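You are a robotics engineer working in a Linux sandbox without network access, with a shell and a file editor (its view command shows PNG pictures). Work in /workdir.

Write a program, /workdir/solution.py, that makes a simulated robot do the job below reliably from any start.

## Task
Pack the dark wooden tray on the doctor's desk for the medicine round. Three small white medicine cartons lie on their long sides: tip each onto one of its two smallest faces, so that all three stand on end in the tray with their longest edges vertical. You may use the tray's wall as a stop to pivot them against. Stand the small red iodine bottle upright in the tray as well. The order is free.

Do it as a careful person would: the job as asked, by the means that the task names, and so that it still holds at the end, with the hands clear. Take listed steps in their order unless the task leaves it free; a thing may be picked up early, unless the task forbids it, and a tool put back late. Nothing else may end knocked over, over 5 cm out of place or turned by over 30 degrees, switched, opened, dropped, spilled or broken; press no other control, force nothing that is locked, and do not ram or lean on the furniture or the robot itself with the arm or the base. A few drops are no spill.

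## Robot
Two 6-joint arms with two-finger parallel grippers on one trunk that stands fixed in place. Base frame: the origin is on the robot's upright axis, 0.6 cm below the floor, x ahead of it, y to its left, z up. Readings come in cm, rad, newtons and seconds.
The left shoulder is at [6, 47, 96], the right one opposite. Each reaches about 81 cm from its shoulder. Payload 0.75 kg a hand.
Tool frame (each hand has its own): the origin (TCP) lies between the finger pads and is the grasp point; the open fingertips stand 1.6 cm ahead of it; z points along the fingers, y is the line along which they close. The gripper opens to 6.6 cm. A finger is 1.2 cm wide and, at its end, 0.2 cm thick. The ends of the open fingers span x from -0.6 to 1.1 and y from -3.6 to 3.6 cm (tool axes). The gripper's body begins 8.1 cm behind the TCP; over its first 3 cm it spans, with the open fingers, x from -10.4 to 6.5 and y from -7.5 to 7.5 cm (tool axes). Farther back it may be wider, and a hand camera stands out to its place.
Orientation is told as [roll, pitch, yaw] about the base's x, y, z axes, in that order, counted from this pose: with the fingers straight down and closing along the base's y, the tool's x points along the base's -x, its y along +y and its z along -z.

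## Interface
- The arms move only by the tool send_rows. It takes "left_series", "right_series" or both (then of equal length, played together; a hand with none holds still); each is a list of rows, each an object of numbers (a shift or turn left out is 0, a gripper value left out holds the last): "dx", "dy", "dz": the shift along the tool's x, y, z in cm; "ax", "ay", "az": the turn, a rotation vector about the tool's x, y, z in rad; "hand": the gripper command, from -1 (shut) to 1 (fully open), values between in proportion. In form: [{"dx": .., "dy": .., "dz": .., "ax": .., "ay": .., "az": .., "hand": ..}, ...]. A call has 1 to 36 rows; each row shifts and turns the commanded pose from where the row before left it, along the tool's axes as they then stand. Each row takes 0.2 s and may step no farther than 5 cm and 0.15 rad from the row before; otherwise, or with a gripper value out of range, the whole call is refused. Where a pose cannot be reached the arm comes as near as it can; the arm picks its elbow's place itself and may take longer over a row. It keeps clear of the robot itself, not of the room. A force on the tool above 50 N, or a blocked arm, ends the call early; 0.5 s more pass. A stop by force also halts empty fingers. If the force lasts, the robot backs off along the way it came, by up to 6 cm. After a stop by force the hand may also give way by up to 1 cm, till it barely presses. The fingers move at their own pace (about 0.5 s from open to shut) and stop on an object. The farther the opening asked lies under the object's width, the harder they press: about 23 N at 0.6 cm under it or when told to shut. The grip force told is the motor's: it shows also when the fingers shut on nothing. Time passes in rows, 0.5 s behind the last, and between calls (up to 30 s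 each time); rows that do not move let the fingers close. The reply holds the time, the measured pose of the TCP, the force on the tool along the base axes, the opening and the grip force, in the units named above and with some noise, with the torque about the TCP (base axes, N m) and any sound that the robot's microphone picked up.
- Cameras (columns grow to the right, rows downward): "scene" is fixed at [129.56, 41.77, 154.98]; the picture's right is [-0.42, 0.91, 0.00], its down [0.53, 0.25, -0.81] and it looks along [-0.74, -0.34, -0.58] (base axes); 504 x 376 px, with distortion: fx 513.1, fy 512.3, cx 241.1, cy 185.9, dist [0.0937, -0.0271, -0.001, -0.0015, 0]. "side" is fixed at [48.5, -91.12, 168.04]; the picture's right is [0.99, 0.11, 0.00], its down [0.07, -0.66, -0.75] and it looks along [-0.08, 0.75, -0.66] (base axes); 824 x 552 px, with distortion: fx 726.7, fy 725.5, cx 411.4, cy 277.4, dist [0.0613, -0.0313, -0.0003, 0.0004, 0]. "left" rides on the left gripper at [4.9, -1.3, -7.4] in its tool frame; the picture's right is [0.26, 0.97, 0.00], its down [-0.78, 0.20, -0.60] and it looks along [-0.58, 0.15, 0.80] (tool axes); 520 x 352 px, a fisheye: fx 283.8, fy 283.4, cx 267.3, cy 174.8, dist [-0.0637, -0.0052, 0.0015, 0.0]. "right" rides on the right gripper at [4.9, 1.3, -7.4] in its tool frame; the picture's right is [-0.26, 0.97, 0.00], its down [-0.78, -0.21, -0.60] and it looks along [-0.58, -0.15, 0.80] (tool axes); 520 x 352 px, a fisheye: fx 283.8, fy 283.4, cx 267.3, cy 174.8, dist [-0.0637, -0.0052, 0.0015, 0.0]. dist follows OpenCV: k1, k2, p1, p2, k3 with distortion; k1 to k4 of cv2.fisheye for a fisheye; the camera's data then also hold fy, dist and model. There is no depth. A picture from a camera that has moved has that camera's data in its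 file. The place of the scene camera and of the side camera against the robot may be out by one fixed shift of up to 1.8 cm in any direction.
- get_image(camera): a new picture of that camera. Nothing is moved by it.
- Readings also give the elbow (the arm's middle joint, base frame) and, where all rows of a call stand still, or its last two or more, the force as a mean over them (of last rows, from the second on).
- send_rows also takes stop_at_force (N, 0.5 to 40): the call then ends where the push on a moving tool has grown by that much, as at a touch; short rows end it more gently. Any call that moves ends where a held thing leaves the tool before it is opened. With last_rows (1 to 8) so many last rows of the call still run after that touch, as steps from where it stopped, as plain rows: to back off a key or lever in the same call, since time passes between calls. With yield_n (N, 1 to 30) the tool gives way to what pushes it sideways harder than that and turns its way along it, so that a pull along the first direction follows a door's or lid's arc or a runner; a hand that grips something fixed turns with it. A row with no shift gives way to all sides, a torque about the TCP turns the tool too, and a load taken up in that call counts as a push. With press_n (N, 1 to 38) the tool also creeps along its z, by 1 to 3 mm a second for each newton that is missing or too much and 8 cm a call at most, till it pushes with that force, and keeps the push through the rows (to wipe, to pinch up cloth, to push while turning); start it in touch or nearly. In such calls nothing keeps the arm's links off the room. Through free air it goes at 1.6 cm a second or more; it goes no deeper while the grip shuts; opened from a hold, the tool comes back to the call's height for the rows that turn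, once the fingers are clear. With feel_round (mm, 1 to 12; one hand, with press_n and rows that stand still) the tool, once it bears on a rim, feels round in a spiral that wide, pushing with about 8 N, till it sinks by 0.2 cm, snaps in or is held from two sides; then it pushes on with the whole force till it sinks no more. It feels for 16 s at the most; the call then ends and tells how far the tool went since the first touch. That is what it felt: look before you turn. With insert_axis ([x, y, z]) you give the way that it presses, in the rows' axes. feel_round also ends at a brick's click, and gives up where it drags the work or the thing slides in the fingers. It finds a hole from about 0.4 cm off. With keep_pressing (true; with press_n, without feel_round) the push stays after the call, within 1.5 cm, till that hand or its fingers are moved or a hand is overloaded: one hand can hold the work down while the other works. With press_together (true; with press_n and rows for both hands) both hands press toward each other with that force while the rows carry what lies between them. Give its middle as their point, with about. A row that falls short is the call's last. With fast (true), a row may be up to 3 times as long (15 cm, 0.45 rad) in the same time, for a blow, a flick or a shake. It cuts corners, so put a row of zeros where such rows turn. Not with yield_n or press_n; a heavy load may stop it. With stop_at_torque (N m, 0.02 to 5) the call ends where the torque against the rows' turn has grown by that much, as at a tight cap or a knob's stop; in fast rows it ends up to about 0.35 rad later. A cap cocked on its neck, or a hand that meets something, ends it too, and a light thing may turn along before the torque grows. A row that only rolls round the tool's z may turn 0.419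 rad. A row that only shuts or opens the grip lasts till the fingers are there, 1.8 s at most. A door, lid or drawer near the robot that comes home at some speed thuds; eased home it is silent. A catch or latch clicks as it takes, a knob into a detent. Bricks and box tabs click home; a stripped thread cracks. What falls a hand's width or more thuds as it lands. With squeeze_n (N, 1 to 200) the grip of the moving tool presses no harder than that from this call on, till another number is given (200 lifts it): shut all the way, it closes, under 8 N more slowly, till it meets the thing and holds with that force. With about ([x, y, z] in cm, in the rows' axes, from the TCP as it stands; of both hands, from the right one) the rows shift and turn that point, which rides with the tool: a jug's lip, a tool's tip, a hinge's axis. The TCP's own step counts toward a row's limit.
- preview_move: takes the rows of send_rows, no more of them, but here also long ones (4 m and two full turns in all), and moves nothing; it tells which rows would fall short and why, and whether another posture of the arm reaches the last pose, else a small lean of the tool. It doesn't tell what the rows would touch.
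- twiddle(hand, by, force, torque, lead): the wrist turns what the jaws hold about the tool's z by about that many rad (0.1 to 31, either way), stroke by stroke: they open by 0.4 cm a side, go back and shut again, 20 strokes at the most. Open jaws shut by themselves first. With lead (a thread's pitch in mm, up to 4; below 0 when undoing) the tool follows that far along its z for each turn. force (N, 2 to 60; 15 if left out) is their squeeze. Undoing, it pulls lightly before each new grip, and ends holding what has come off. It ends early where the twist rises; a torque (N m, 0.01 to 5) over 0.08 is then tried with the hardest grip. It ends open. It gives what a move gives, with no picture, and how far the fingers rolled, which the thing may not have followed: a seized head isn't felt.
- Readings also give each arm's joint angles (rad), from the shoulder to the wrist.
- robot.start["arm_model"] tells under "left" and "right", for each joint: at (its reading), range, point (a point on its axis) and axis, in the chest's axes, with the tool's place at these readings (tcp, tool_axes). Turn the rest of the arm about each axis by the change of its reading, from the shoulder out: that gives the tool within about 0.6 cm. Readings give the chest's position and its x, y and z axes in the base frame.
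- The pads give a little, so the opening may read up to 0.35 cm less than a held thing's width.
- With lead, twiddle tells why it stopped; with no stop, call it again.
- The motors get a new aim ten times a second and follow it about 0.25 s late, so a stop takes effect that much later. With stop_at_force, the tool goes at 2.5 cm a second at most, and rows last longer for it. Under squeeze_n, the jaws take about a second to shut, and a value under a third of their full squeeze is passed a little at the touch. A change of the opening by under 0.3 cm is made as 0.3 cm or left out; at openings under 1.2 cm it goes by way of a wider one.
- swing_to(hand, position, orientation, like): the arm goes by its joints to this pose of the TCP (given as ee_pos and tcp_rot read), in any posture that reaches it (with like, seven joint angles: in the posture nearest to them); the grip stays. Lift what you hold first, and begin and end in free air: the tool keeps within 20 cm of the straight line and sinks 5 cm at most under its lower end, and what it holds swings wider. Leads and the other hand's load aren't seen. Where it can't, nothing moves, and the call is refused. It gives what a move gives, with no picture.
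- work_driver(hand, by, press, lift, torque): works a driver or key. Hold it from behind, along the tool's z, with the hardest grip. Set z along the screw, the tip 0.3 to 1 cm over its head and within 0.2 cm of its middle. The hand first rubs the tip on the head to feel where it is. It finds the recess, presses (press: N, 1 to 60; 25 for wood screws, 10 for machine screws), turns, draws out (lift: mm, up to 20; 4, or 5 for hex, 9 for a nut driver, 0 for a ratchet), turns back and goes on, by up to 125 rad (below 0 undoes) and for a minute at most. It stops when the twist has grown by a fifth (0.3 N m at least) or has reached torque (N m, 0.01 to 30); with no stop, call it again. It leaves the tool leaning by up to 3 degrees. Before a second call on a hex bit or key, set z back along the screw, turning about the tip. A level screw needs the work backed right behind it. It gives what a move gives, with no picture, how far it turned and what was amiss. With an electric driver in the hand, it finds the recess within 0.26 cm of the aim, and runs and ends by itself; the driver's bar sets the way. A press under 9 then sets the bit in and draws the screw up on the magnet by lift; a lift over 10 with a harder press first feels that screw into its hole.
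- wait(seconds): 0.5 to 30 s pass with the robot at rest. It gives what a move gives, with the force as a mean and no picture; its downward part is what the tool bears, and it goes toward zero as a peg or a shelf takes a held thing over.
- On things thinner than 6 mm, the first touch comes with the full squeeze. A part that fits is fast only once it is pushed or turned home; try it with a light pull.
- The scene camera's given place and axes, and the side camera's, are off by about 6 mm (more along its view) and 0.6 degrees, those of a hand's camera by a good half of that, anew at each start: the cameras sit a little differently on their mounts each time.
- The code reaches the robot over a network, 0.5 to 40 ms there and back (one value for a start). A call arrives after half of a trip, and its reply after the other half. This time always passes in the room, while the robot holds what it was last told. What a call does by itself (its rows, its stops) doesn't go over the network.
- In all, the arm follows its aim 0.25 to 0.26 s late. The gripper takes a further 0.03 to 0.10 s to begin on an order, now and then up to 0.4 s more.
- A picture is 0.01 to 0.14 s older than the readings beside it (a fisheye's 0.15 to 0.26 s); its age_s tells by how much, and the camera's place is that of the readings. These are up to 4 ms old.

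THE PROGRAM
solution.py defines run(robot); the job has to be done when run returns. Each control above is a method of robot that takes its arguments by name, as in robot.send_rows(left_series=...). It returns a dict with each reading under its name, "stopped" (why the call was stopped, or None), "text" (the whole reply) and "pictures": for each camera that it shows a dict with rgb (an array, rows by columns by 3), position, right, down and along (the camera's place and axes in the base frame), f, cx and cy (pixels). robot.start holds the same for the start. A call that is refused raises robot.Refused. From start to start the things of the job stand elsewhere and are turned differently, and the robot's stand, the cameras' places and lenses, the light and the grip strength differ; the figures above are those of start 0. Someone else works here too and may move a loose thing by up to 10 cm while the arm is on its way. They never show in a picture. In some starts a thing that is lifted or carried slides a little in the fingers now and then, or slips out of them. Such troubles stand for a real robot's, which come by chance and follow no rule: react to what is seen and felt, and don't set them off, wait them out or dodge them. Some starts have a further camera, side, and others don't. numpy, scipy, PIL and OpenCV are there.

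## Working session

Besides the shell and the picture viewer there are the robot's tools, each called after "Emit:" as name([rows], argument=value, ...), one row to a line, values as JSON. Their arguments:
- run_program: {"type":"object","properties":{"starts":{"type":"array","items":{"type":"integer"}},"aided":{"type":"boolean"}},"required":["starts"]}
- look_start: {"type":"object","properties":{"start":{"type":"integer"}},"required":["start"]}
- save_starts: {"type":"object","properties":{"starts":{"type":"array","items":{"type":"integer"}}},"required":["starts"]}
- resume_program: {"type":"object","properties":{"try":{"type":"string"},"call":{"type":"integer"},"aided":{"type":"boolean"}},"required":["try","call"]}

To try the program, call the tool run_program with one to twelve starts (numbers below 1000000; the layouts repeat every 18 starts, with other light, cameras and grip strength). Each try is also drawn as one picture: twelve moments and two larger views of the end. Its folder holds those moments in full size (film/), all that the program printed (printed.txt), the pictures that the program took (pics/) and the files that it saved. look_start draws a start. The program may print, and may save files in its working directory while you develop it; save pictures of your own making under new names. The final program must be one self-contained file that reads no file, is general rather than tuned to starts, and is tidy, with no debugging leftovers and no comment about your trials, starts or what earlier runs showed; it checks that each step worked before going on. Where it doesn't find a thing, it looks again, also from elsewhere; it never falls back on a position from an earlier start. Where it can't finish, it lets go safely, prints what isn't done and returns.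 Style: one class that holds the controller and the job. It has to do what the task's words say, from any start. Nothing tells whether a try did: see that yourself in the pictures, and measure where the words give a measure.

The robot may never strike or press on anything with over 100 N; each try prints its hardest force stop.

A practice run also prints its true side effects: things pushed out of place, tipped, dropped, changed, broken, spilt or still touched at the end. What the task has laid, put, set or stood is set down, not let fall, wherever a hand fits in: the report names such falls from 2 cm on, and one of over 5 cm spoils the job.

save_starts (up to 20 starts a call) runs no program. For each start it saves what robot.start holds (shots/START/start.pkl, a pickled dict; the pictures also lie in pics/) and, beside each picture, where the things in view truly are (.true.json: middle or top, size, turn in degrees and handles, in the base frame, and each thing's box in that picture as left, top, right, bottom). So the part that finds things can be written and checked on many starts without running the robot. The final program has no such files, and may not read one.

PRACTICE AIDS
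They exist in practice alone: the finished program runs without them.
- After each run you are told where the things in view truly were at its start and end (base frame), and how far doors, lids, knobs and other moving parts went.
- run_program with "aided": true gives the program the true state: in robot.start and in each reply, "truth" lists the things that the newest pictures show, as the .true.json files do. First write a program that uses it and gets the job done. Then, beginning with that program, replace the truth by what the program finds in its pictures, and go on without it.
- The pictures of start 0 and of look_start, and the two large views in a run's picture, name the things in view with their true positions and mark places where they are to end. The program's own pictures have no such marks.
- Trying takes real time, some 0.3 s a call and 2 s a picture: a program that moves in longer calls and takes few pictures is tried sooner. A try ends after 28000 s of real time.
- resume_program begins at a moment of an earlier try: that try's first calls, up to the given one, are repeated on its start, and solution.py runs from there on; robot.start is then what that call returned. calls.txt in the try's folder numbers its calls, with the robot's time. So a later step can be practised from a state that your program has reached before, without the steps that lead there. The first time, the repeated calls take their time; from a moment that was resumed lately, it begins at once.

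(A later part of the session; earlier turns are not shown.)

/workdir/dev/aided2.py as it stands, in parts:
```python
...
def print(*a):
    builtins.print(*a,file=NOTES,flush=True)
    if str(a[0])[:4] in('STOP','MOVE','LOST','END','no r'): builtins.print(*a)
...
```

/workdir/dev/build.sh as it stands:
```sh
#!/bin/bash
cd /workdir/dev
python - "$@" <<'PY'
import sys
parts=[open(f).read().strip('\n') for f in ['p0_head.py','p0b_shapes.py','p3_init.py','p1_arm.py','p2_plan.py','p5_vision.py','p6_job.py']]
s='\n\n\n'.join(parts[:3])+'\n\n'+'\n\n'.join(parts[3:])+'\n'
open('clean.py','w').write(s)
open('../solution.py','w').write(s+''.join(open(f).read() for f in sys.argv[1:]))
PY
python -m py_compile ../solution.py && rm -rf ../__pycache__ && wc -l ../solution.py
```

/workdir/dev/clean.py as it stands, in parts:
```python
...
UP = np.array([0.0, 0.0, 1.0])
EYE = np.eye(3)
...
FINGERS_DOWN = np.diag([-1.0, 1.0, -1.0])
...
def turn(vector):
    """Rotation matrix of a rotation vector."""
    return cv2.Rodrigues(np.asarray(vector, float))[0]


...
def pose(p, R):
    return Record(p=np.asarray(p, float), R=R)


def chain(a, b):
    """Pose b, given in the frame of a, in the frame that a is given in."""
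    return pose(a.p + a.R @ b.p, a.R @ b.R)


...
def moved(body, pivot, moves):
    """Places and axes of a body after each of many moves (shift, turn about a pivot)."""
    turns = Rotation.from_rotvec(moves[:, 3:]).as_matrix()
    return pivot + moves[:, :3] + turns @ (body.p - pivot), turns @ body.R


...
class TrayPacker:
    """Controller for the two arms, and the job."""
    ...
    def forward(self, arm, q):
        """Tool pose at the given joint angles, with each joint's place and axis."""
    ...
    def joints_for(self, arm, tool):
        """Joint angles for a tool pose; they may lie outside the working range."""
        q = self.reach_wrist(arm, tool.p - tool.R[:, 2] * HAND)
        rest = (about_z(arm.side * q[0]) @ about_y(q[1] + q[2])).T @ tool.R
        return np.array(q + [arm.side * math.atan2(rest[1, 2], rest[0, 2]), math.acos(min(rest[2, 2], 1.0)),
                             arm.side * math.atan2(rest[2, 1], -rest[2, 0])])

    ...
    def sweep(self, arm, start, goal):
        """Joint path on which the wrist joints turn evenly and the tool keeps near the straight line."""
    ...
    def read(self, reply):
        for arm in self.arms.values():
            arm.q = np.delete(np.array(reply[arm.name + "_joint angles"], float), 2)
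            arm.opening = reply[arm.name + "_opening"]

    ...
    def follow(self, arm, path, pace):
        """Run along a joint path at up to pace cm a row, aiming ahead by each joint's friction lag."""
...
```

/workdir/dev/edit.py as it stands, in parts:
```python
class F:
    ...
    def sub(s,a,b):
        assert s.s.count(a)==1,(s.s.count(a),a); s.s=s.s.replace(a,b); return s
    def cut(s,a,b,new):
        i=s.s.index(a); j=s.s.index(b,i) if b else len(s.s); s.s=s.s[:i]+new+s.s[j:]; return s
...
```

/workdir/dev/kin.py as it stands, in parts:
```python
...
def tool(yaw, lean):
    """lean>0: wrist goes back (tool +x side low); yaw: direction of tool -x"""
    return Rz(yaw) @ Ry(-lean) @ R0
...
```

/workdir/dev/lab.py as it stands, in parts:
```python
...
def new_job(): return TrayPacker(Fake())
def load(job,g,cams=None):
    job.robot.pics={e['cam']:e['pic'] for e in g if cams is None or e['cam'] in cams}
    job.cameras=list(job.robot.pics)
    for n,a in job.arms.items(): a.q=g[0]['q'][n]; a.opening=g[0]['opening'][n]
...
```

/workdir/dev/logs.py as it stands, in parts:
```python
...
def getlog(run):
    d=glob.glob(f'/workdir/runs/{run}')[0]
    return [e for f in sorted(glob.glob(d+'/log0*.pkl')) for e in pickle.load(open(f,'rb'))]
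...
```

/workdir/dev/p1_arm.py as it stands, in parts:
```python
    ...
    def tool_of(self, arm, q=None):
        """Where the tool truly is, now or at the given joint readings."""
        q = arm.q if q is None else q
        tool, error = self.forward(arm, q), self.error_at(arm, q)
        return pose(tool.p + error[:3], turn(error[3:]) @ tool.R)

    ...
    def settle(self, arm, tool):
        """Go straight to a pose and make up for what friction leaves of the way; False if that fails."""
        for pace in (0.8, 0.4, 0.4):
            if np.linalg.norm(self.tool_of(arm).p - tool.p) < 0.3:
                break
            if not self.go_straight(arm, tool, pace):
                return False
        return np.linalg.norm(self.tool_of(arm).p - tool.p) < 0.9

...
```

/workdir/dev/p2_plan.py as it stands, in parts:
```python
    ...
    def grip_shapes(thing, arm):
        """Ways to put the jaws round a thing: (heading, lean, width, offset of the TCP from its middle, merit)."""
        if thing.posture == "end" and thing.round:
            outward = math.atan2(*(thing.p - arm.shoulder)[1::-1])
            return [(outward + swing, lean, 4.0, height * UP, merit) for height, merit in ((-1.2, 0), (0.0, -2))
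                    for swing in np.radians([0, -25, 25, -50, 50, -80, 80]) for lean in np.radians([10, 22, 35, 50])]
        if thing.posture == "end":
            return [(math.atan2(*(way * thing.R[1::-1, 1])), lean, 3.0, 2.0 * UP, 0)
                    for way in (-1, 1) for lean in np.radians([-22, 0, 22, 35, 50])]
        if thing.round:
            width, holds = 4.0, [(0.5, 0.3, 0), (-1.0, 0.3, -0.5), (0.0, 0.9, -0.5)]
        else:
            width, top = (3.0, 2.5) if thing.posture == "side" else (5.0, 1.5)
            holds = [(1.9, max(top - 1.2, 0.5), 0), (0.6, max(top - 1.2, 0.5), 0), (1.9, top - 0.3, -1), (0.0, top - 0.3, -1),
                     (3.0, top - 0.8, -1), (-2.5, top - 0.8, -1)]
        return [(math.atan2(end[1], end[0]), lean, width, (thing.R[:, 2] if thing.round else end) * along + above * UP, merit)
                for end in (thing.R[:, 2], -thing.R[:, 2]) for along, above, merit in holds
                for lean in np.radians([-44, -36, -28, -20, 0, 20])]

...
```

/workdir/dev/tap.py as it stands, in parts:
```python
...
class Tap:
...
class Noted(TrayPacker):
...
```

```bash
cd /workdir/dev; cat p6_job.py; cat tap.py noside.py; cat edit.py try.sh t36.py stats.py
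```

```text
    # ------------------------------------------------------------------ the job

    def withdraw(self, arm):
        """Take a hand up and home, and open it if it is empty."""
        if abs(arm.q - arm.home).max() > 0.1:
            if self.tray:
                self.go_straight(arm, raised(self.tool_of(arm), 3), 1.5)
            if not (self.tray and self.travel(arm, self.tool_of(arm, arm.home))):
                tool = self.tool_of(arm)
                self.go_straight(arm, raised(tool, max(DESK_HEIGHT + 24 - tool.p[2], 0)), 1.5)
                self.follow(arm, self.sweep(arm, arm.q, arm.home), 3.0)
        if arm.opening < FULL_OPENING - 0.3 and not (self.still_held() and self.grip.arm is arm):
            self.set_jaws(arm, FULL_OPENING)

    def look_round(self, lookouts):
        """Pictures from each hand at some of its lookouts and at home, and from the fixed cameras."""
        views = []
        for arm in self.arms.values():
            for q in arm.lookouts[lookouts] + [arm.home]:
                self.follow(arm, self.sweep(arm, arm.q, q), 2.0 if self.grip else 3.5)
                views.append(self.take_view(arm.name, hide_load=True))
        return views + [self.take_view(name, hide_load=True) for name in self.cameras if name not in self.arms]

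    def survey(self):
        """Find the tray and the things, from further lookouts if one is missed."""
        for arm in self.arms.values():
            self.withdraw(arm)
        for lookouts in (slice(0, 2), slice(2, 4), slice(0, 4)):
            views = self.look_round(lookouts)
            self.still_held()
            if self.make_out(views) and not self.missing():
                break
        self.desk_spots = self.desk_spots or [thing.p for thing in self.things if not self.in_tray(thing.p)]

    @staticmethod
    def spans(grip):
        """Whether the shut fingers stand as far apart as the part that they are meant to hold is wide."""
        return abs(grip.arm.opening + 0.15 - grip.width) < 0.6

    def still_held(self):
        """Whether a load is still between the fingers, once these have had time to shut further."""
        if self.grip:
            self.send(self.grip.arm, [{"dx": 0.0}] * 3)
            if self.grip.arm.opening < 1.0:
                self.grip = None
        return self.grip is not None

    def reach_for(self, grip):
        """Put the open fingers round a thing, looking at it twice on the way; False if that fails."""
        arm, thing = grip.arm, grip.thing
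        self.set_jaws(arm, grip.opening)
        if not self.travel(arm, backed_off(grip.tool, HOVER["pick"])):
            return False
        for heights in ((HOVER["pick"], 2.5), (2.5, 0.0)):
            found = self.track(arm, thing)
            grip.tool = chain(thing, inverse(grip.held))
            if not (found and all(self.settle(arm, backed_off(grip.tool, height)) for height in heights)):
                self.go_straight(arm, backed_off(self.tool_of(arm), 4))
                return False
        return True

    def pick_up(self, grip):
        """Take a thing and lift it; if it slides far in the fingers, put it back. False if it is not held in the end."""
        arm, thing = grip.arm, grip.thing
        if not self.reach_for(grip):
            return False
        tool = self.tool_of(arm)
        self.set_jaws(arm, 0.0, squeeze_n=SQUEEZE[thing.kind])
        if not self.spans(grip):
            self.set_jaws(arm, grip.opening)
            self.go_straight(arm, backed_off(tool, HOVER["pick"]))
            return False
        grip.held = taken = squared(chain(inverse(tool), thing), thing)
        grip.last_view, grip.attempts = self.take_view(arm.name), 0
        self.grip, self.things, self.wary = grip, self.all_but(thing), True
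        self.go_straight(arm, raised(tool, HOVER["pick"]))
        if self.still_held():
            self.follow_load(self.take_view(arm.name))
            if not self.spans(grip) or np.linalg.norm(inverse(grip.held).p - inverse(taken).p) > 1.0:
                self.lower(arm, tool, self.tool_of(arm).p[2] - tool.p[2] - 1.2)
                self.release(arm)
        return self.grip is not None

    def lower(self, arm, tool, start):
        """Lower the load from this height over a pose till it bears and the hand stays behind its aim, or else False."""
        self.settle(arm, raised(tool, start))
        arm.touching, borne = True, False
        for height in np.arange(start - 0.6, -3.0, -0.4):
            going = self.go_straight(arm, raised(tool, height), 0.4)
            borne = height + 0.7 < self.tool_of(arm).p[2] - tool.p[2]
            if borne or not going:
                break
        arm.touching = False
        return borne and self.tool_of(arm).p[2] - tool.p[2] < start - 0.1

    def release(self, arm):
        """Open the fingers and take them up and off the load, which has been set down."""
        grip, tool = self.grip, self.tool_of(arm)
        arm.touching = True
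        self.set_jaws(arm, min(grip.width + 3.0, FULL_OPENING))
        arm.touching, self.grip, self.wary = False, None, True
        self.things.append(put(grip.thing, chain(tool, grip.held)))
        self.go_straight(arm, raised(tool, 5.5))

    def put_down(self):
        """Carry the load to the best place and set it down there. Where it has slid, plan anew; at other trouble, stop."""
        grip, arm = self.grip, self.grip.arm
        while step := grip.attempts < 5 and self.tray and self.next_step():
            grip.attempts, place = grip.attempts + 1, step[1]
            arrived = self.travel(arm, raised(place.tool, HOVER["place"]))
            if not self.still_held() or arrived and not self.track(arm):
                return
            exact = self.set_down(grip, place.upright, *place.spot).tool
            if np.linalg.norm(exact.p - place.tool.p) < 1.2 and abs(exact.R - place.tool.R).max() < 0.15:
                if arrived and self.settle(arm, raised(exact, HOVER["place"])) and self.lower(arm, exact, 1.6):
                    self.release(arm)
                else:
                    self.setbacks.append(place.tool)
                return
        self.put_back()

    def put_back(self):
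        """Set the load down where it was taken from."""
        grip, arm = self.grip, self.grip.arm
        if not (self.tray and self.travel(arm, raised(grip.tool, HOVER["pick"]))):
            self.withdraw(arm)
            self.follow(arm, self.sweep(arm, arm.q, self.joints_for(arm, raised(grip.tool, 14))), 2.0)
        self.lower(arm, grip.tool, 4.0)
        self.release(arm)
        self.setbacks.append(grip.tool)

    def undone(self):
        if not self.tray:
            return ["the tray was not found"]
        return ([f"a {kind} was not found" for kind in self.missing()]
                + [f"a {thing.kind} doesn't stand in the tray" for thing in self.things if not self.packed(thing)])

    def pack(self):
        """Look, take one thing a step further, and so on till the pictures show all of them standing in the tray."""
        for rounds_left in range(MOST_ROUNDS, -1, -1):
            self.survey()
            if not self.grip:
                step = self.tray and rounds_left and self.next_step()
                if not step:
                    break
                if not self.pick_up(step[0]):
                    self.setbacks.append(step[0].tool)
                    continue
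            if rounds_left:
                self.put_down()
            else:
                self.put_back()
        for arm in self.arms.values():
            self.withdraw(arm)
        undone = self.undone()
        print("Not done: " + "; ".join(undone) if undone else "All three cartons and the bottle stand in the tray.")


def run(robot):
    TrayPacker(robot).pack()


import pickle, time, traceback
np.set_printoptions(precision=1,suppress=True,linewidth=200,floatmode='fixed')
def loose(tr): return [t for t in tr or [] if 'centre' in t and t['name'][:3] in('med','iod','woo')]
def slim(r):
    r=dict(r); r['truth']=loose(r.get('truth'))
    r['pictures']={k:{**p,'rgb':cv2.imencode('.png',p['rgb'])[1]} for k,p in r.get('pictures',{}).items()}
    return r
class Tap:
    def __init__(s,robot): s.robot=robot; s.start=robot.start; s.Refused=robot.Refused; s.log=[('start',{},slim(robot.start))]; s.seen=[]
    def get_image(s,**k):
        r=s.robot.get_image(**k); s.log.append(('get_image',k,slim(r))); s.seen.append(loose(r.get('truth'))); return r
    def send_rows(s,**k):
        try: r=s.robot.send_rows(**k)
        except s.Refused as e: print('REFUSED',e); s.log.append(('send_rows',k,None)); raise
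        s.log.append(('send_rows',k,slim({**r,'pictures':{}}))); s.last=r; return r
class Noted(TrayPacker):
    out=None; loud=True
    def note(s,*a):
        print(f'[{len(s.robot.log)-1}]',*a,file=s.out,flush=True)
        if s.loud and str(a[0])[:1]=='!': print(*a)
    def true(s,n): return list({tuple(t['centre']):t for x in s.robot.seen[-n:] for t in x}.values())
    def err(s,thing,n):
        tr=s.true(n); T=[t for t in tr if t['name'][0]=='w']
        if T: s.T=pose(np.array(T[0]['centre'])-[0,0,3.2],about_z(math.radians(T[0]['yaw']+90)))
        tr=[t for t in tr if t['name'][0]=='mi'[thing.round]]
        if not tr: return ''
        p=chain(s.T,chain(inverse(s.tray),thing)).p; x=min(tr,key=lambda t:np.linalg.norm(p-t['centre']))
        return f"err {p-x['centre']} tilt {x['tilt']} h {x['foot_top_z'][1]-x['foot_top_z'][0]:.1f} foot {x['foot_top_z'][0]-s.T.p[2]:.1f}"
    def make_out(s,views):
        t0=time.process_time(); ok=super().make_out(views)
        s.note('survey' if ok and not s.missing() else '!survey incomplete',f'{time.process_time()-t0:.0f}s',s.tray and s.tray.p)
        for t in s.things: s.note('    ',t.kind,t.posture,chain(inverse(s.tray),t).p[:2],f'bel {t.belief:.2f}',s.err(t,len(views)))
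        return ok
    def next_step(s):
        t0=time.process_time(); st=super().next_step()
        if st:
            g,pl=st; s.note('plan' if pl.upright else '!relay',f'{time.process_time()-t0:.0f}s',g.thing.kind,g.thing.posture,g.arm.name,'held',g.held.p,f'open {g.opening:.1f} endlean {np.degrees(s.lean_for(g,pl.upright)):.0f} m {g.merit:.1f} room {g.room:.1f}',chain(inverse(s.tray),pl.thing).p[:2],f'head {np.degrees(pl.spot[2]):.0f}')
        return st
    def doubt(s,views,body):
        b=super().doubt(views,body); s.bel.append(f'{b:.2f}'); return b
    def track(s,arm,target=None):
        cameras=s.cameras; s.bel=[]; before=s.tool_of(arm); ok=super().track(arm,target); t=target or s.grip.thing; now=s.tool_of(arm)
        s.note('  track' if ok else '!changed',len(cameras),'by',now.p-before.p,f'{np.degrees(np.linalg.norm(turn_between(before.R,now.R))):.1f}','bel',*s.bel,s.err(t,len(cameras))); return ok
    def follow_load(s,own):
        h=s.grip.held; super().follow_load(own); d=s.grip.held.p-h.p; a=np.degrees(turn_between(h.R,s.grip.held.R))
        s.note('!slid' if np.linalg.norm(d)>0.8 or abs(a[1])>8 else '  slide',d,a)
    def settle(s,arm,tool):
        ok=super().settle(arm,tool); s.note('    settle' if ok else '!unsettled',s.tool_of(arm).p-tool.p,f'{np.degrees(np.linalg.norm(turn_between(tool.R,s.tool_of(arm).R))):.1f}'); return ok
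    def travel(s,arm,tool):
        ok=super().travel(arm,tool)
        if not ok: s.note('!travel failed')
        return ok
    def lower(s,arm,tool,h):
        ok=super().lower(arm,tool,h); s.note('  lowered' if ok else '!not borne',s.tool_of(arm).p-tool.p,s.robot.last[arm.name+'_ft_force']); return ok
    def set_jaws(s,arm,opening,**o):
        super().set_jaws(arm,opening,**o)
        if o: s.note('  shut',arm.opening)
    def pick_up(s,g):
        ok=super().pick_up(g)
        if not ok: s.note('!pick failed',g.arm.opening)
        return ok
    def send(s,arm,rows,**o):
        c=arm.command; ok=super().send(arm,rows,**o)
        if not ok: s.note('!stop',s.robot.last['stopped'],(100*(arm.q-c)).round())
        return ok
def run(robot):
    tap=Tap(robot); Noted.out=open('notes.txt','w')
    try: Noted(tap).pack()
    finally:
        for i in range(0,len(tap.log),120): pickle.dump(tap.log[i:i+120],open(f'log{i//120:02}.pkl','wb'))

_init=Noted.__init__
def _i(s,robot):
    _init(s,robot); s.cameras=[c for c in s.cameras if c!='side']
Noted.__init__=_i
class F:
    def __init__(s,f): s.f=f; s.s=open(f).read()
    def sub(s,a,b):
        assert s.s.count(a)==1,(s.s.count(a),a); s.s=s.s.replace(a,b); return s
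    def cut(s,a,b,new):
        i=s.s.index(a); j=s.s.index(b,i) if b else len(s.s); s.s=s.s[:i]+new+s.s[j:]; return s
    def __enter__(s): return s
    def __exit__(s,t,*a):
        if t is None: open(s.f,'w').write(s.s)
#!/bin/bash
# usage: try.sh file 'old' 'new' cmd...
f=$1; cp $f /tmp/keep_$f
python - "$1" "$2" "$3" <<'P'
import sys
f,a,b=sys.argv[1:]; s=open(f).read(); assert a in s,a; open(f,'w').write(s.replace(a,b))
P
shift 3; "$@"; cp /tmp/keep_$f $f
from t23 import *
from cam import start_truth
def desc(job,g,pl):
    l=chain(inverse(job.tray),pl.thing).p; lean=np.degrees(np.arctan2(np.hypot(*g.tool.R[:2,2])*np.sign(g.tool.R[2,0]),-g.tool.R[2,2]))
    return f"{g.thing.kind[0]}{g.thing.posture[0]}{g.arm.name[0].upper()} l{lean:.0f} o{g.opening:.1f} m{g.merit:.1f} ({l[0]:.0f},{l[1]:.0f}){'' if pl.upright else ' RELAY'}"
def setup(s):
    job=start_job(s); true_scene(job,[dict(truth=[t for t in start_truth(s) if 'centre' in t and t['name'][:3] in('med','iod','woo')])]); job.desk_spots=[t.p for t in job.things]
    for a in job.arms.values(): a.q=a.home
    return job
def play(job):
    out=[]
    for _ in range(8):
        st=job.next_step()
        if not st: break
        g,pl=st; out.append(desc(job,g,pl)); job.things=job.all_but(g.thing)+[pl.thing]
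    return all(job.packed(t) for t in job.things),out
def one(s):
    job=setup(s); t0=time.time(); ok,out=play(job)
    return f"{s} {ok} {time.time()-t0:.0f}s "+' | '.join(out)
if __name__=='__main__':
    j=new_job(); print([round(j.joint_room(q),2) for a in j.arms.values() for q in [a.home]+a.lookouts])
    pmap(one,range(18))
import re,glob,sys,numpy as np
np.set_printoptions(precision=1,suppress=True,linewidth=200,floatmode='fixed')
def vec(s): return np.array(s.split(),float)
for d in sorted(sum((glob.glob('/workdir/runs/'+a) for a in sys.argv[1:]),[])):
    out=[];cur=None;cams=0
    for l in open(d+'/notes.txt'):
        V=[vec(x) for x in re.findall(r'\[([-\d. ]+)\]',l)[1:]]
        if ' plan ' in l: kind=l.split()[3][0]+l.split()[5][0].upper()
        if 'track' in l and 'err' in l: last=V[-1]; cams=max(cams,int(l.split()[2])); tilt=l.split('tilt')[1].split()[0]
        if 'shut' in l: cur=f"{kind} e{np.linalg.norm(last):.1f} s"
        if 'slid' in l: cur+=f"{np.linalg.norm(V[0]):.1f}/{V[1][1]:.0f} "
        if 'lowered' in l or 'not borne' in l: out.append(cur+f"xy{np.linalg.norm(last[:2]):.1f} z{last[2]:.1f} t{tilt} r{V[0][2]:.1f}")
    print(d.split('/')[-1][4:],cams,' | '.join(out))
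```

```bash
cd /workdir/dev; cat t50.py; cat t23.py | head -40; cat logs.py; grep -n -B12 -A8 unsettled ../runs/016_start15/notes.txt
```

```text
from lab import *
from logs import *
from scipy.optimize import least_squares
for name in ['016_start15','016_start26','016_start45','016_start46','014_start5']:
  L=getlog(name); j=TrayPacker(Record(start=L[0][2]))
  for an,a in j.arms.items():
    j.read(L[0][2]); P0=j.forward(a,a.q); P=pose([0,0,0],EYE); D=[]
    for n,k,r in L[1:]:
        if an+'_series' in k:
            if r['stopped']: break
            for x in k[an+'_series']: P=chain(P,pose([x.get(c,0) for c in('dx','dy','dz')],turn([x.get(c,0) for c in('ax','ay','az')])))
            q0=a.q; j.read(r); d=a.q-q0
            D.append((P,a.q,np.sign(d)*(abs(d)>0.03)))
    Q=np.array([d[1] for d in D]); S=np.array([d[2] for d in D])
    def res(x,full=False):
        B=pose(P0.p+x[:3],turn(x[3:6]/100)@P0.R); lag=Q-np.array([j.joints_for(a,chain(B,d[0])) for d in D])
        return ((100*lag-x[6:12]-S*x[12:18])*abs(S)).ravel()
    f=least_squares(res,np.zeros(18),loss='soft_l1',f_scale=0.3); g=least_squares(lambda y:res(np.r_[np.zeros(6),y]),np.zeros(12),loss='soft_l1',f_scale=0.3)
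    print(name,an,f.x[:6],'rot',100*np.array(L[0][2][an+'_tcp_rot']),'bias',f.x[6:12].round(1),'fr',f.x[12:].round(1),round(f.cost,1),round(g.cost,1))
from lab import *
import copy
R={**runs(),**runs2()}
def start_job(s): 
    job=new_job(); j=TrayPacker(Record(start=pickle.load(open(f'../shots/{s}/start.pkl','rb')))); j.robot=job.robot; return j
def scenes(s,skip):
    f=f'/tmp/sc_{s}_{len(skip)}.pkl'
    if not os.path.exists(f):
        job=start_job(s); out=[]
        for g in surveys(R[s]):
            n={a:len(job.arms[a].sightings) for a in SIDE}
            job.make_out(views_of(job,g,skip))
            out.append(copy.deepcopy((job.tray,job.things,job.mounts,{a:job.arms[a].sightings[n[a]:] for a in SIDE})))
        pickle.dump(out,open(f,'wb'))
    return pickle.load(open(f,'rb'))
def one(s):
    job=start_job(s); out=[]; t0=time.time()
    for i,(g,(tray,things,_,_)) in enumerate(zip(surveys(R[s]),scenes(s,sys.argv[1].split(',')[1:]))):
        true_scene(job,g); T=job.tray; line=[]; worst=0
        for t in things:
            q=chain(T,chain(inverse(tray),t)); o=min((o for o in job.things if o.kind==t.kind),key=lambda o:np.linalg.norm((o.p-q.p)[:2]),default=t)
            e=np.linalg.norm((o.p-q.p)[:2]); worst=max(worst,e)
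            if e>0.8 or o.posture!=t.posture: line.append(f'!!{t.kind[0]}{t.posture}/{o.posture} {e:.1f} {t.belief:.2f}')
        out.append(f"{worst:.1f} {min(t.belief for t in things):.2f} {' '.join(line)}")
    return f"{s} {time.time()-t0:.0f}s {tray.p-T.p} "+' | '.join(out)
if __name__=='__main__': pmap(one,list(R))
import pickle,glob,cv2,numpy as np
def getlog(run):
    d=glob.glob(f'/workdir/runs/{run}')[0]
    return [e for f in sorted(glob.glob(d+'/log0*.pkl')) for e in pickle.load(open(f,'rb'))]
def pic(r):
    (k,p),=r['pictures'].items(); return k,{**p,'rgb':cv2.imdecode(p['rgb'],1)}
39-[93]     settle [ 0.1 -0.1  0.1] 0.7
40-[99]   lowered [ 0.3  0.2 -0.1] [-13.8, -13.3, 12.0]
41-[117] survey 9s [55.9 -3.6 73.7]
42-[117]      carton end [ 5.4 -6.9] bel 0.64 err [-0.2 -0.2 -0.1] tilt 90 h 7.8 foot 1.3
43-[117]      carton end [5.5 3.3] bel 0.57 err [-0.0  0.0  0.0] tilt 90 h 7.8 foot 1.3
44-[117]      carton side [-21.5   1.6] bel 0.57 err [ 0.1  0.2 -0.1] tilt 0 h 5.0 foot 0.1
45-[117]      bottle end [-17.7  15.6] bel 0.45 err [ 0.2  0.1 -0.0] tilt 0 h 8.5 foot 0.1
46-[117] plan 1s carton side right held [ 1.3 -0.0  1.9] open 6.6 endlean 70 m -0.9 room 4.5 [-5.0 -7.0] head -6
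47-[122]   track 3 by [-0.1  0.1  0.1] 0.2 bel 0.04 0.07 0.23 0.00 err [ 0.1  0.3 -0.1] tilt 0 h 5.0 foot 0.1
48-[123]     settle [-0.1  0.0 -0.1] 0.1
49-[124]     settle [0.1 0.2 0.1] 0.3
50-[127]   track 3 by [0.0 0.1 0.1] 0.1 bel 0.01 0.09 0.22 0.00 err [ 0.1  0.3 -0.0] tilt 0 h 5.0 foot 0.1
51:[130] !unsettled [-0.2 -0.2 -0.9] 0.8
52-[131] !pick failed 6.6
53-[146] survey 8s [55.9 -3.6 73.7]
54-[146]      carton end [ 5.5 -6.9] bel 0.65 err [-0.1 -0.1 -0.1] tilt 90 h 7.8 foot 1.3
55-[146]      carton end [5.5 3.3] bel 0.54 err [-0.0  0.0  0.0] tilt 90 h 7.8 foot 1.3
56-[146]      carton side [-21.4   1.6] bel 0.57 err [ 0.2  0.2 -0.1] tilt 0 h 5.0 foot 0.1
57-[146]      bottle end [-17.7  15.7] bel 0.44 err [ 0.2  0.2 -0.0] tilt 0 h 8.5 foot 0.1
58-[146] plan 1s bottle end left held [-0.7  0.0 -1.0] open 6.6 endlean 35 m 0.0 room 3.9 [-5.0  3.5] head -31
59-[151]   track 3 by [-0.4  0.2  0.3] 0.5 bel 0.01 0.08 0.13 0.01 err [0.3 0.2 0.1] tilt 0 h 8.5 foot 0.1
```

```bash
cd /workdir/dev; cat > swing.py <<'E'

def run(robot):
    tap=Tap(robot); Noted.out=open('notes.txt','w'); s=Noted(tap)
    np.set_printoptions(precision=2)
    for arm in s.arms.values():
        def show(t): print(arm.name,t,100*(arm.q-arm.command))
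        def tour():
            for q in arm.lookouts+[arm.home]:
                s.follow(arm,s.sweep(arm,arm.q,q),3.5); show('  look')
        def sync():
            P=s.forward(arm,arm.command)
            e=Rotation.from_matrix(P.R@FINGERS_DOWN).as_euler('xyz')
            r=robot.swing_to(hand=arm.name,position=P.p.tolist(),orientation=e.tolist(),like=np.insert(arm.command,2,0).tolist())
            s.read(r); show('sync'); print(r['clock'],r[arm.name+'_tcp_rot'],e,r[arm.name+'_ee_pos'],P.p,r['stopped'],r['text'][:200])
        tour(); print(tap.last['clock']); sync(); tour(); sync(); tour()
E
./build.sh tap.py swing.py
```

```text
1402 ../solution.py
```

Emit:
run_program(starts=[15], aided=true)

```text
start 15: the program ran to its end; ended at 91 s after 34 calls; force stops 0; side effects: none; picture: runs/017_start15/film.png
truly, at the start (base frame, cm): medicine box middle [37.3, -20.9, 76.2], turned -137.0 degrees; wooden tray middle [56.0, -3.7, 76.8], turned -93.0 degrees; medicine box middle [38.6, -10.2, 76.2], turned -96.0 degrees; medicine box middle [34.5, -1.2, 76.2], turned -1.0 degrees; iodine bottle middle [39.0, 12.7, 77.9], turned 103.0 degrees; wooden tray top [56.0, -3.7, 75.0], turned -93.0 degrees; mouse mat middle [57.4, -3.2, 73.8], turned -163.0 degrees
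truly, at the end (base frame, cm): medicine box middle [37.3, -20.9, 76.2], turned -137.0 degrees; wooden tray middle [56.0, -3.7, 76.8], turned -93.0 degrees; medicine box middle [38.6, -10.2, 76.2], turned -96.0 degrees; medicine box middle [34.5, -1.2, 76.2], turned -1.0 degrees; iodine bottle middle [39.0, 12.7, 77.9], turned 103.0 degrees; wooden tray top [56.0, -3.7, 75.0], turned -93.0 degrees
truly, parts that move: keyboard three key slides from 0 (shut) to 2 (open) mm: -0 at the start, -0 to -0 on the way, -0 at the end; keyboard six key slides from 0 (shut) to 2 (open) mm: -0 at the start, -0 to -0 on the way, -0 at the end; keyboard nine key slides from 0 (shut) to 2 (open) mm: -0 at the start, -0 to -0 on the way, -0 at the end
pos: [21.81, 32.29, 109.08]
left_tcp_rot: [0.018, -0.461, -1.26]
left_ft_force: [6.4, 0.9, 6.9]
left_wrist_torque: [0.06, 0.29, -0.15]
left_opening: 6.6
left_gripper_force: 0.0
lef
left   look [ 0.01 -0.14  1.27  0.24 -0.18  0.77]
left   look [-0.64  2.13 -0.17  0.57  0.84 -0.64]
left   look [ 0.78 -0.13  2.58 -0.51 -0.79  1.07]
left   look [-0.53  4.70 -0.85  0.19  0.39 -0.44]
left   look [-0.10  1.96 -0.94 -0.33  1.42 -0.18]
left sync [-0.10  1.86 -0.24 -0.33  0.62 -0.18]
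31.4 [0.027, -0.461, -1.264] [ 0.04 -0.48 -1.27] [21.69, 32.53, 109.31] [ 21.54  32.46 109.68] None clock: 31.4
left_ee_pos: [21.69, 32.53, 109.31]
left_tcp_rot: [0.027, -0.461, -1.264]
left_ft_force: [7.7, -4.3, 8.8]
left_wrist_torque: [0.26, 0.25, -0.07]
left_opening: 6.6
left_gripper_force: 0.1
l
left   look [ 0.41 -0.51  2.51 -0.21 -0.67  1.17]
left   look [-0.33  0.76  0.06  0.41  1.00 -0.61]
left   look [ 0.61 -0.09  2.53 -0.53 -0.99  0.58]
left   look [-0.53  4.94 -1.62  0.17  0.95 -0.90]
left   look [ 0.73  1.90  0.18 -0.55 -0.22  0.73]
right   look [ 0.00 -1.42  1.08 -0.08 -0.59  0.21]
right   look [ 0.14 -0.41  0.27 -0.57  0.86 -0.18]
right   look [-0.02 -1.89  2.51 -0.28 -1.51  0.69]
right   look [-0.49  2.41 -0.18 -0.28 -0.12 -0.51]
right   look [-0.32  0.33 -1.17 -0.27  0.96  0.12]
61.5
right sync [-0.02  0.23 -0.27 -0.47  0.46  0.32]
62.3 [-0.018, -0.461, 1.262] [-0.02 -0.47  1.27] [21.66, -32.2, 109.45] [ 21.64 -32.12 109.45] None clock: 62.3
left_ee_pos: [21.58, 32.22, 109.01]
left_tcp_rot: [0.017, -0.466, -1.253]
left_ft_force: [9.2, -0.7, 7.5]
left_wrist_torque: [0.11, 0.3, -0.19]
left_opening: 6.6
left_gripper_force: 0.0
le
right   look [-0.38  0.29  1.49  0.15 -0.80  0.33]
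right   look [-0.34  2.69  0.82  0.48 -0.18 -0.40]
right   look [ 0.35  0.32  1.23 -0.47 -0.32  0.81]
right   look [-0.47  3.64  0.44  0.23  0.04 -0.52]
right   look [ 1.75  1.97 -0.34 -1.16  0.53  1.54]
right sync [ 0.35  1.77 -0.14 -0.66  0.53  0.24]
77.4 [-0.019, -0.464, 1.264] [-0.03 -0.48  1.27] [21.8, -32.14, 109.53] [ 21.63 -32.17 109.95] None clock: 77.4
left_ee_pos: [21.58, 32.22, 109.01]
left_tcp_rot: [0.019, -0.466, -1.253]
left_ft_force: [9.9, -1.9, 8.0]
left_wrist_torque: [0.05, 0.31, -0.17]
left_opening: 6.6
left_gripper_force: 0.1
l
right   look [-0.97 -0.50  2.61 -0.10 -0.91 -0.55]
right   look [-0.03 -0.40  2.20  0.43  0.38 -0.21]
right   look [ 0.33 -0.48  3.73 -0.86 -1.62  0.03]
right   look [ 0.04  3.87  0.87 -0.27 -0.60 -0.73]
right   look [ 1.02  1.50 -0.81 -1.04  1.19  0.86]
```

```bash
cd /workdir/dev; cat > t51.py <<'E'
from lab import *
from logs import *
np.set_printoptions(precision=2,suppress=True,linewidth=200,floatmode='fixed')
for name in ['016_start15','016_start26']:
  L=getlog(name); j=TrayPacker(Record(start=L[0][2]))
  for an,a in j.arms.items():
    j.read(L[0][2]); P=j.forward(a,a.q); print(name,an)
    for i,(n,k,r) in enumerate(L):
        if an+'_series' in k:
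            for x in k[an+'_series']: P=chain(P,pose([x.get(c,0) for c in('dx','dy','dz')],turn([x.get(c,0) for c in('ax','ay','az')])))
            j.read(r)
            if abs(a.q-a.lookouts[1]).max()<0.08: print(i,100*(a.q-j.joints_for(a,P)), j.forward(a,a.q).p-r[an+'_ee_pos'])
E
python t51.py; grep -n "" ../runs/017_start15/calls.txt | cut -c1-200 | sed -n 5,9p
```

```text
016_start15 left
7 [-0.50 -0.41  0.84  0.44  0.61 -0.87] [ 0.01 -0.05 -0.03]
56 [-0.09 -1.72  0.97 -0.01  0.42 -0.94] [-0.09 -0.06 -0.02]
107 [ 0.01 -0.73  0.61 -0.17  0.93 -0.41] [ 0.03 -0.05 -0.02]
136 [-0.48 -1.13  0.55  0.17  0.54 -0.98] [ 0.01 -0.04 -0.02]
185 [-0.04 -0.70 -0.05 -0.00  0.59 -0.54] [-0.03 -0.04  0.00]
234 [ 0.00 -0.20 -0.47  0.10  0.90 -0.24] [-0.01 -0.07 -0.02]
283 [ 0.41  0.29  0.86 -0.05  0.71 -0.41] [ 0.00 -0.03 -0.02]
016_start15 right
13 [ 0.04 -0.61  0.67 -0.45  0.74 -0.18] [-0.02  0.03 -0.01]
62 [ 0.49  0.04  0.59 -0.72  0.63  0.10] [-0.00  0.05 -0.04]
113 [ 0.16 -1.10  0.07 -0.08  1.34 -0.46] [-0.05  0.07 -0.02]
142 [-0.24 -1.10  1.14 -0.41  0.56 -0.87] [-0.03  0.01 -0.02]
191 [ 0.20 -0.51  1.01 -0.36  0.70 -0.35] [ 0.00  0.02 -0.00]
240 [ 0.54 -0.63 -0.63 -0.51  0.85 -0.24] [-0.01  0.03 -0.06]
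289 [-0.14 -0.65  0.42 -0.07  0.85 -0.71] [-0.06  0.04  0.00]
016_start26 left
7 [-0.01 -0.61  1.03 -0.02  0.58  0.20] [ 0.03 -0.06 -0.02]
57 [ 0.17 -1.32  0.77 -0.55  0.76 -0.09] [ 0.02  0.01 -0.02]
108 [ 0.06  0.16  0.80 -0.47  0.33 -0.39] [ 0.03 -0.03 -0.05]
158 [-0.16 -0.85 -0.23 -0.19  0.61 -0.38] [ 0.05 -0.04  0.01]
213 [-0.17 -0.26 -0.01 -0.31  0.49 -0.68] [ 0.04 -0.02 -0.04]
016_start26 right
13 [ 0.65 -0.61 -0.09 -1.03  0.64  0.02] [ 0.03  0.03 -0.01]
63 [ 0.47  0.13  0.66 -0.95  0.68  0.37] [0.08 0.04 0.02]
114 [ 0.11 -0.93  1.00 -0.57  0.65 -0.20] [ 0.01  0.04 -0.08]
164 [ 0.29  0.23 -0.77 -0.62  1.16  0.16] [0.04 0.04 0.00]
219 [ 0.24  0.28 -0.39 -0.34  0.99 -0.22] [ 0.03  0.09 -0.03]
5:5 15.5 s send_rows
6:6 16.3 s swing_to
7:7 18.6 s send_rows
8:8 21.3 s send_rows
9:9 24.9 s send_rows
```

```bash
cd /workdir/dev; cat > t52.py <<'E'
from lab import *
from logs import *
np.set_printoptions(precision=2,suppress=True,linewidth=200,floatmode='fixed')
f='/tmp/lagdata.pkl'
j=new_job()
if not os.path.exists(f):
  A=[]
  for d in sorted(glob.glob('../runs/01[3456]_*')):
    name=d.split('/')[-1]
    L=getlog(name); j=TrayPacker(Record(start=L[0][2]))
    for an,a in j.arms.items():
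      j.read(L[0][2]); P0=j.forward(a,a.q); P=pose([0,0,0],EYE); D=[]
      for i,(n,k,r) in enumerate(L):
        if an+'_series' in k:
            if r is None or r['stopped']: break
            C=[];C2=[]
            for x in k[an+'_series']:
                P=chain(P,pose([x.get(c,0) for c in('dx','dy','dz')],turn([x.get(c,0) for c in('ax','ay','az')])))
                C.append(j.joints_for(a,chain(P0,P))); C2.append(j.joints_for(a,chain(pose(P0.p+0.35*UP,FINGERS_DOWN),P)))
            q0=a.q; j.read(r); t=j.forward(a,a.q)
            D.append(dict(q0=q0,q=a.q,C=np.array(C),C2=np.array(C2),J=np.cross(t.hinges,t.p-t.pivots).T,z=t.p[2],held=r[an+'_gripper_force']>3,dz=t.p[2]-j.forward(a,q0).p[2]))
      A.append((name,an,D))
  pickle.dump(A,open(f,'wb'))
A=pickle.load(open(f,'rb'))
def evaluate(mode,key='C',F=np.array([.2,.9,.8,.3,.5,.4])/100,gb=1.0,gf=0.0):
  E=[]
  for name,an,D in A:
    lag=np.array([[0.003, 0.026, 0.006, 0.002, 0.004, 0.005], [-0.003, -0.008, -0.010, -0.002, -0.004, -0.005]]); J6=np.arange(6)
    b=lag.mean(0); fr=F.copy(); rising=np.zeros(6,int); last=D[0]['q0'].copy()
    for d in D:
        C=d[key]; moved=np.zeros(6,bool); was=rising.copy()
        for c in C:
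            g=abs(c-last)>0.002; rising[g]=(c>last)[g]; last[g]=c[g]; moved|=g
        s=1-2*rising
        pred=C[-1]+(lag[rising,J6] if mode=='A' else b+s*fr)
        pred=np.where(moved,pred,d['q0'])
        touching=d['held'] and len(C)<=5
        if moved.any() and not touching:
            if abs(d['q']-d['q0']).max()<0.2 and d['z']<92: E.append((np.linalg.norm(d['J']@(d['q']-pred)),d['held']))
            m=moved&(abs(d['q']-d['q0'])>0.002) if mode=='C' else moved
            lag[rising,J6]=np.where(moved,d['q']-C[-1],lag[rising,J6])
            e=(d['q']-pred)*m; fl=(was!=rising)*gf
            fr=np.maximum(fr+fl*s*e,0); b=b+(1-fl)*gb*e
  E=np.array(E); return [np.percentile(E[E[:,1]==h,0],[50,90,99]) for h in (0,1)]
for key in('C','C2'):
  print(key,'A',evaluate('A',key))
  for mode in 'BC':
   for gb in(1,.7,.4):
    for gf in(0,.15,.3): print(key,mode,gb,gf,evaluate(mode,key,gb=gb,gf=gf))
E
python t52.py
```

```text
C A [array([0.22, 0.68, 1.26]), array([1.13, 1.95, 2.39])]
C B 1 0 [array([0.22, 1.59, 2.12]), array([1.05, 1.61, 2.35])]
C B 1 0.15 [array([0.21, 1.01, 1.59]), array([1.06, 1.63, 2.51])]
C B 1 0.3 [array([0.20, 0.75, 1.38]), array([1.09, 1.77, 2.51])]
C B 0.7 0 [array([0.27, 1.38, 1.99]), array([1.08, 1.61, 2.34])]
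C B 0.7 0.15 [array([0.24, 0.94, 1.53]), array([0.95, 1.55, 2.46])]
C B 0.7 0.3 [array([0.22, 0.83, 1.44]), array([1.05, 1.64, 2.51])]
C B 0.4 0 [array([0.31, 1.34, 1.93]), array([1.01, 1.58, 2.36])]
C B 0.4 0.15 [array([0.28, 1.00, 1.66]), array([0.86, 1.50, 2.44])]
C B 0.4 0.3 [array([0.26, 0.93, 1.68]), array([0.94, 1.60, 2.50])]
C C 1 0 [array([0.21, 1.60, 2.12]), array([1.06, 1.60, 2.35])]
C C 1 0.15 [array([0.22, 1.09, 1.58]), array([1.06, 1.64, 2.51])]
C C 1 0.3 [array([0.21, 0.89, 1.53]), array([1.19, 1.79, 2.56])]
C C 0.7 0 [array([0.27, 1.43, 1.99]), array([1.08, 1.58, 2.35])]
C C 0.7 0.15 [array([0.24, 1.03, 1.51]), array([0.97, 1.52, 2.47])]
C C 0.7 0.3 [array([0.23, 0.93, 1.48]), array([1.06, 1.73, 2.55])]
C C 0.4 0 [array([0.31, 1.46, 1.90]), array([1.11, 1.59, 2.37])]
C C 0.4 0.15 [array([0.29, 1.06, 1.62]), array([0.90, 1.46, 2.44])]
C C 0.4 0.3 [array([0.28, 1.03, 1.63]), array([1.00, 1.60, 2.52])]
C2 A [array([0.22, 0.70, 1.31]), array([1.03, 1.78, 2.20])]
C2 B 1 0 [array([0.21, 1.60, 2.11]), array([1.05, 1.59, 2.33])]
C2 B 1 0.15 [array([0.23, 0.97, 1.58]), array([0.98, 1.55, 2.43])]
C2 B 1 0.3 [array([0.23, 0.73, 1.31]), array([0.98, 1.63, 2.44])]
C2 B 0.7 0 [array([0.27, 1.40, 2.01]), array([1.05, 1.59, 2.33])]
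C2 B 0.7 0.15 [array([0.26, 0.96, 1.59]), array([0.89, 1.51, 2.41])]
C2 B 0.7 0.3 [array([0.24, 0.84, 1.41]), array([0.97, 1.58, 2.44])]
C2 B 0.4 0 [array([0.28, 1.41, 2.01]), array([1.00, 1.56, 2.37])]
C2 B 0.4 0.15 [array([0.30, 1.04, 1.82]), array([0.86, 1.48, 2.43])]
C2 B 0.4 0.3 [array([0.29, 0.97, 1.74]), array([0.94, 1.58, 2.48])]
C2 C 1 0 [array([0.21, 1.63, 2.11]), array([1.05, 1.58, 2.33])]
C2 C 1 0.15 [array([0.24, 1.05, 1.54]), array([0.97, 1.55, 2.41])]
C2 C 1 0.3 [array([0.23, 0.85, 1.40]), array([1.00, 1.73, 2.45])]
C2 C 0.7 0 [array([0.27, 1.47, 2.00]), array([1.06, 1.57, 2.33])]
C2 C 0.7 0.15 [array([0.26, 1.04, 1.50]), array([0.88, 1.47, 2.39])]
C2 C 0.7 0.3 [array([0.24, 0.92, 1.42]), array([0.95, 1.68, 2.45])]
C2 C 0.4 0 [array([0.28, 1.47, 2.01]), array([1.10, 1.55, 2.39])]
C2 C 0.4 0.15 [array([0.30, 1.10, 1.67]), array([0.86, 1.43, 2.43])]
C2 C 0.4 0.3 [array([0.30, 1.06, 1.65]), array([0.95, 1.57, 2.48])]
```

```bash
cd /workdir/dev; cat > t53.py <<'E'
import re,glob,sys,numpy as np,collections
def vec(s): return np.array(s.split(),float)
G=collections.defaultdict(list)
for d in sorted(glob.glob('/workdir/runs/'+sys.argv[1])):
    try: L=open(d+'/notes.txt').read().split('\n')
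    except: continue
    cur=None
    for l in L:
        V=[vec(x) for x in re.findall(r'\[([-\d. ]+)\]',l)[1:]]
        if ' plan ' in l and cur is None: key=(l.split()[3],round(np.linalg.norm(V[0]),1))
        if 'shut' in l: cur=np.zeros(2)
        if 'slid' in l and cur is not None: cur+=[np.linalg.norm(V[0]),abs(V[1][1])]
        if ('lowered' in l or 'not borne' in l) and cur is not None: G[key].append((d.split('_start')[1],*cur)); cur=None
for k in sorted(G): print(k,len(G[k]),' '.join(f"{s}:{a:.1f}/{b:.0f}" for s,a,b in G[k] if a>0.7 or b>7))
E
python t53.py '01[3-6]*'
```

```text
('bottle', np.float64(0.5)) 17 22:0.8/1 26:0.8/4
('bottle', np.float64(1.2)) 7 26:0.8/2
('carton', np.float64(1.4)) 7 
('carton', np.float64(1.5)) 4 26:0.8/1 26:1.1/4
('carton', np.float64(2.1)) 3 
('carton', np.float64(2.3)) 34 15:1.5/3 22:0.7/5 29:1.3/17 26:2.7/39 45:0.7/12 47:1.7/12
('carton', np.float64(2.4)) 12 3:1.4/6
('carton', np.float64(2.9)) 3 15:1.9/10
('carton', np.float64(3.4)) 1 
```

```bash
cd /workdir/dev; python - <<'E'
from edit import F
with F('p1_arm.py') as f:
    f.sub('''        for pace in (0.8, 0.4, 0.4):
            if np.linalg.norm(self.tool_of(arm).p - tool.p) < 0.3:''','''        for pace, near in ((0.8, 0.3), (0.4, 0.3), (0.4, 0.45), (0.4, 0.7)):
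            if np.linalg.norm(self.tool_of(arm).p - tool.p) < near:''')
with F('p2_plan.py') as f:
    f.cut('''            holds = [(1.9, max''','''        return [(math.atan2(end[1]''','''            deep = max(top - 1.4, 0.5)
            holds = [(0.6, deep, 0), (1.9, deep, -0.4), (1.9, top - 0.3, -1.3), (0.0, top - 0.3, -1),
                     (3.0, top - 0.8, -1.3), (-2.5, top - 0.8, -1.3)]
''')
E
sed -i 's/ o{g.opening:.1f} m/ h{np.linalg.norm(g.held.p):.1f} o{g.opening:.1f} m/' t36.py; ./build.sh tap.py; time python t36.py
```

```text
1388 ../solution.py
[np.float64(0.73), np.float64(0.29), np.float64(0.54), np.float64(0.07), np.float64(0.27), np.float64(0.73), np.float64(0.29), np.float64(0.54), np.float64(0.07), np.float64(0.27)]
0 True 8s csL l20 h2.2 o6.6 m-1.1 (2,-4) | csL l28 h2.2 o6.6 m-0.7 (-5,4) | csR l20 h2.2 o6.6 m-0.4 (-5,-7) | beL l-10 h1.2 o6.6 m0.0 (-5,10)
1 True 12s csL l28 h1.3 o6.6 m0.0 (6,4) | csR l44 h1.3 o6.6 m0.0 (2,-7) | beL l-10 h1.2 o6.6 m0.0 (-5,7) | csR l20 h2.2 o6.6 m-0.8 (-5,-0)
2 True 10s csR l44 h2.2 o6.6 m-0.4 (-2,-7) | csL l28 h1.3 o5.6 m-0.8 (6,3) | csL l44 h1.3 o6.6 m-0.0 (-5,-0) | beL l-10 h1.2 o6.6 m0.0 (-5,7)
3 True 13s csR l44 h1.3 o6.6 m0.0 (6,-7) | csR l20 h2.2 o6.6 m-0.4 (-5,-4) | csL l44 h2.2 o5.6 m-0.4 (6,7) | beL l-10 h1.2 o6.6 m0.0 (-5,7)
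4 True 11s csL l28 h1.3 o5.6 m-0.0 (6,4) | csR l28 h2.2 o6.6 m-1.0 (6,-4) | csL l28 h2.2 o6.6 m-0.4 (-5,-4) | beL l-10 h1.2 o6.6 m0.0 (-5,7)
5 True 11s csL l36 h2.2 o4.3 m-1.0 (6,4) | csR l28 h2.2 o6.6 m-0.9 (6,-7) | csR l44 h1.3 o6.6 m0.0 (-5,-4) | beL l-10 h1.2 o6.6 m0.0 (-5,7)
6 True 9s csR l28 h2.2 o5.6 m-0.5 (6,-4) | csL l44 h1.3 o6.6 m0.0 (2,4) | beL l-22 h1.2 o6.6 m0.0 (-5,7) | csR l20 h2.9 o4.3 m-1.5 (-5,-7)
7 True 9s csR l28 h1.3 o5.6 m-0.1 (5,-4) | csR l20 h2.2 o6.6 m-0.4 (-5,-7) | beL l-22 h1.2 o6.6 m0.0 (5,7) | csR l44 h1.3 o6.6 m0.0 (-5,3)
8 True 9s csR l28 h1.3 o6.6 m-0.3 (6,-4) | csR l44 h1.3 o6.6 m0.0 (2,7) | beR l-35 h1.2 o6.6 m-0.1 (-5,4) | csR l44 h1.3 o6.6 m0.0 (-5,-7)
9 True 10s csR l28 h1.3 o6.6 m0.0 (6,-4) | csL l28 h2.2 o6.6 m-0.6 (6,7) | csR l44 h1.3 o6.6 m0.0 (-5,-4) | beL l-10 h1.2 o6.6 m0.0 (-5,7)
10 True 9s csR l20 h2.2 o5.6 m-0.4 (6,0) | csR l44 h1.3 o6.6 m-0.1 (-2,-7) | beL l-35 h1.2 o6.6 m0.0 (-1,7) | csL l44 h1.3 o6.6 m0.0 (-5,0)
11 True 10s csR l28 h1.3 o6.6 m0.0 (5,-4) | csR l20 h2.2 o6.6 m-0.5 (-5,-7) | csR l44 h1.3 o6.6 m-0.1 (-5,3) | beL l-10 h1.2 o6.6 m0.0 (-5,10)
12 True 12s csR l28 h1.3 o6.6 m0.0 (6,-4) | csL l36 h1.3 o6.6 m-0.2 (5,7) | beL l-10 h1.2 o6.6 m0.0 (-5,7) | csR l20 h2.2 o6.6 m-1.2 (-5,-4)
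13 True 8s csR l44 h1.3 o6.6 m-0.3 (-2,-7) | csL l44 h1.3 o5.6 m-0.0 (2,3) | csL l44 h1.3 o6.6 m0.0 (-5,0) | beL l-22 h1.2 o6.6 m0.0 (-5,7)
14 True 12s csR l36 h1.3 o6.6 m0.0 (6,-7) | csR l44 h1.3 o6.6 m0.0 (2,3) | csR l20 h2.2 o6.6 m-0.7 (-5,-3) | beL l-10 h1.2 o6.6 m0.0 (-5,7)
15 True 8s csR l20 h2.2 o5.6 m-0.6 (2,7) | csR l28 h2.2 o6.6 m-1.0 (6,-3) | csR l20 h1.3 o6.6 m-0.6 (-5,-7) | beL l-22 h1.2 o6.6 m0.0 (-5,7)
16 True 12s csL l36 h1.3 o6.6 m-0.8 (6,7) | csR l28 h1.3 o6.6 m0.0 (6,-3) | csL l20 h2.2 o6.6 m-0.5 (-5,-3) | beL l-10 h1.2 o6.6 m0.0 (-5,7)
17 True 9s csR l20 h2.2 o6.6 m-0.4 (2,4) | csR l44 h2.2 o6.6 m-0.4 (5,-7) | csR l28 h2.2 o6.6 m-0.4 (-5,-3) | beL l-10 h1.2 o6.6 m0.0 (-5,7)
real	1m31.903s
user	2m59.149s
sys	0m1.851s
```

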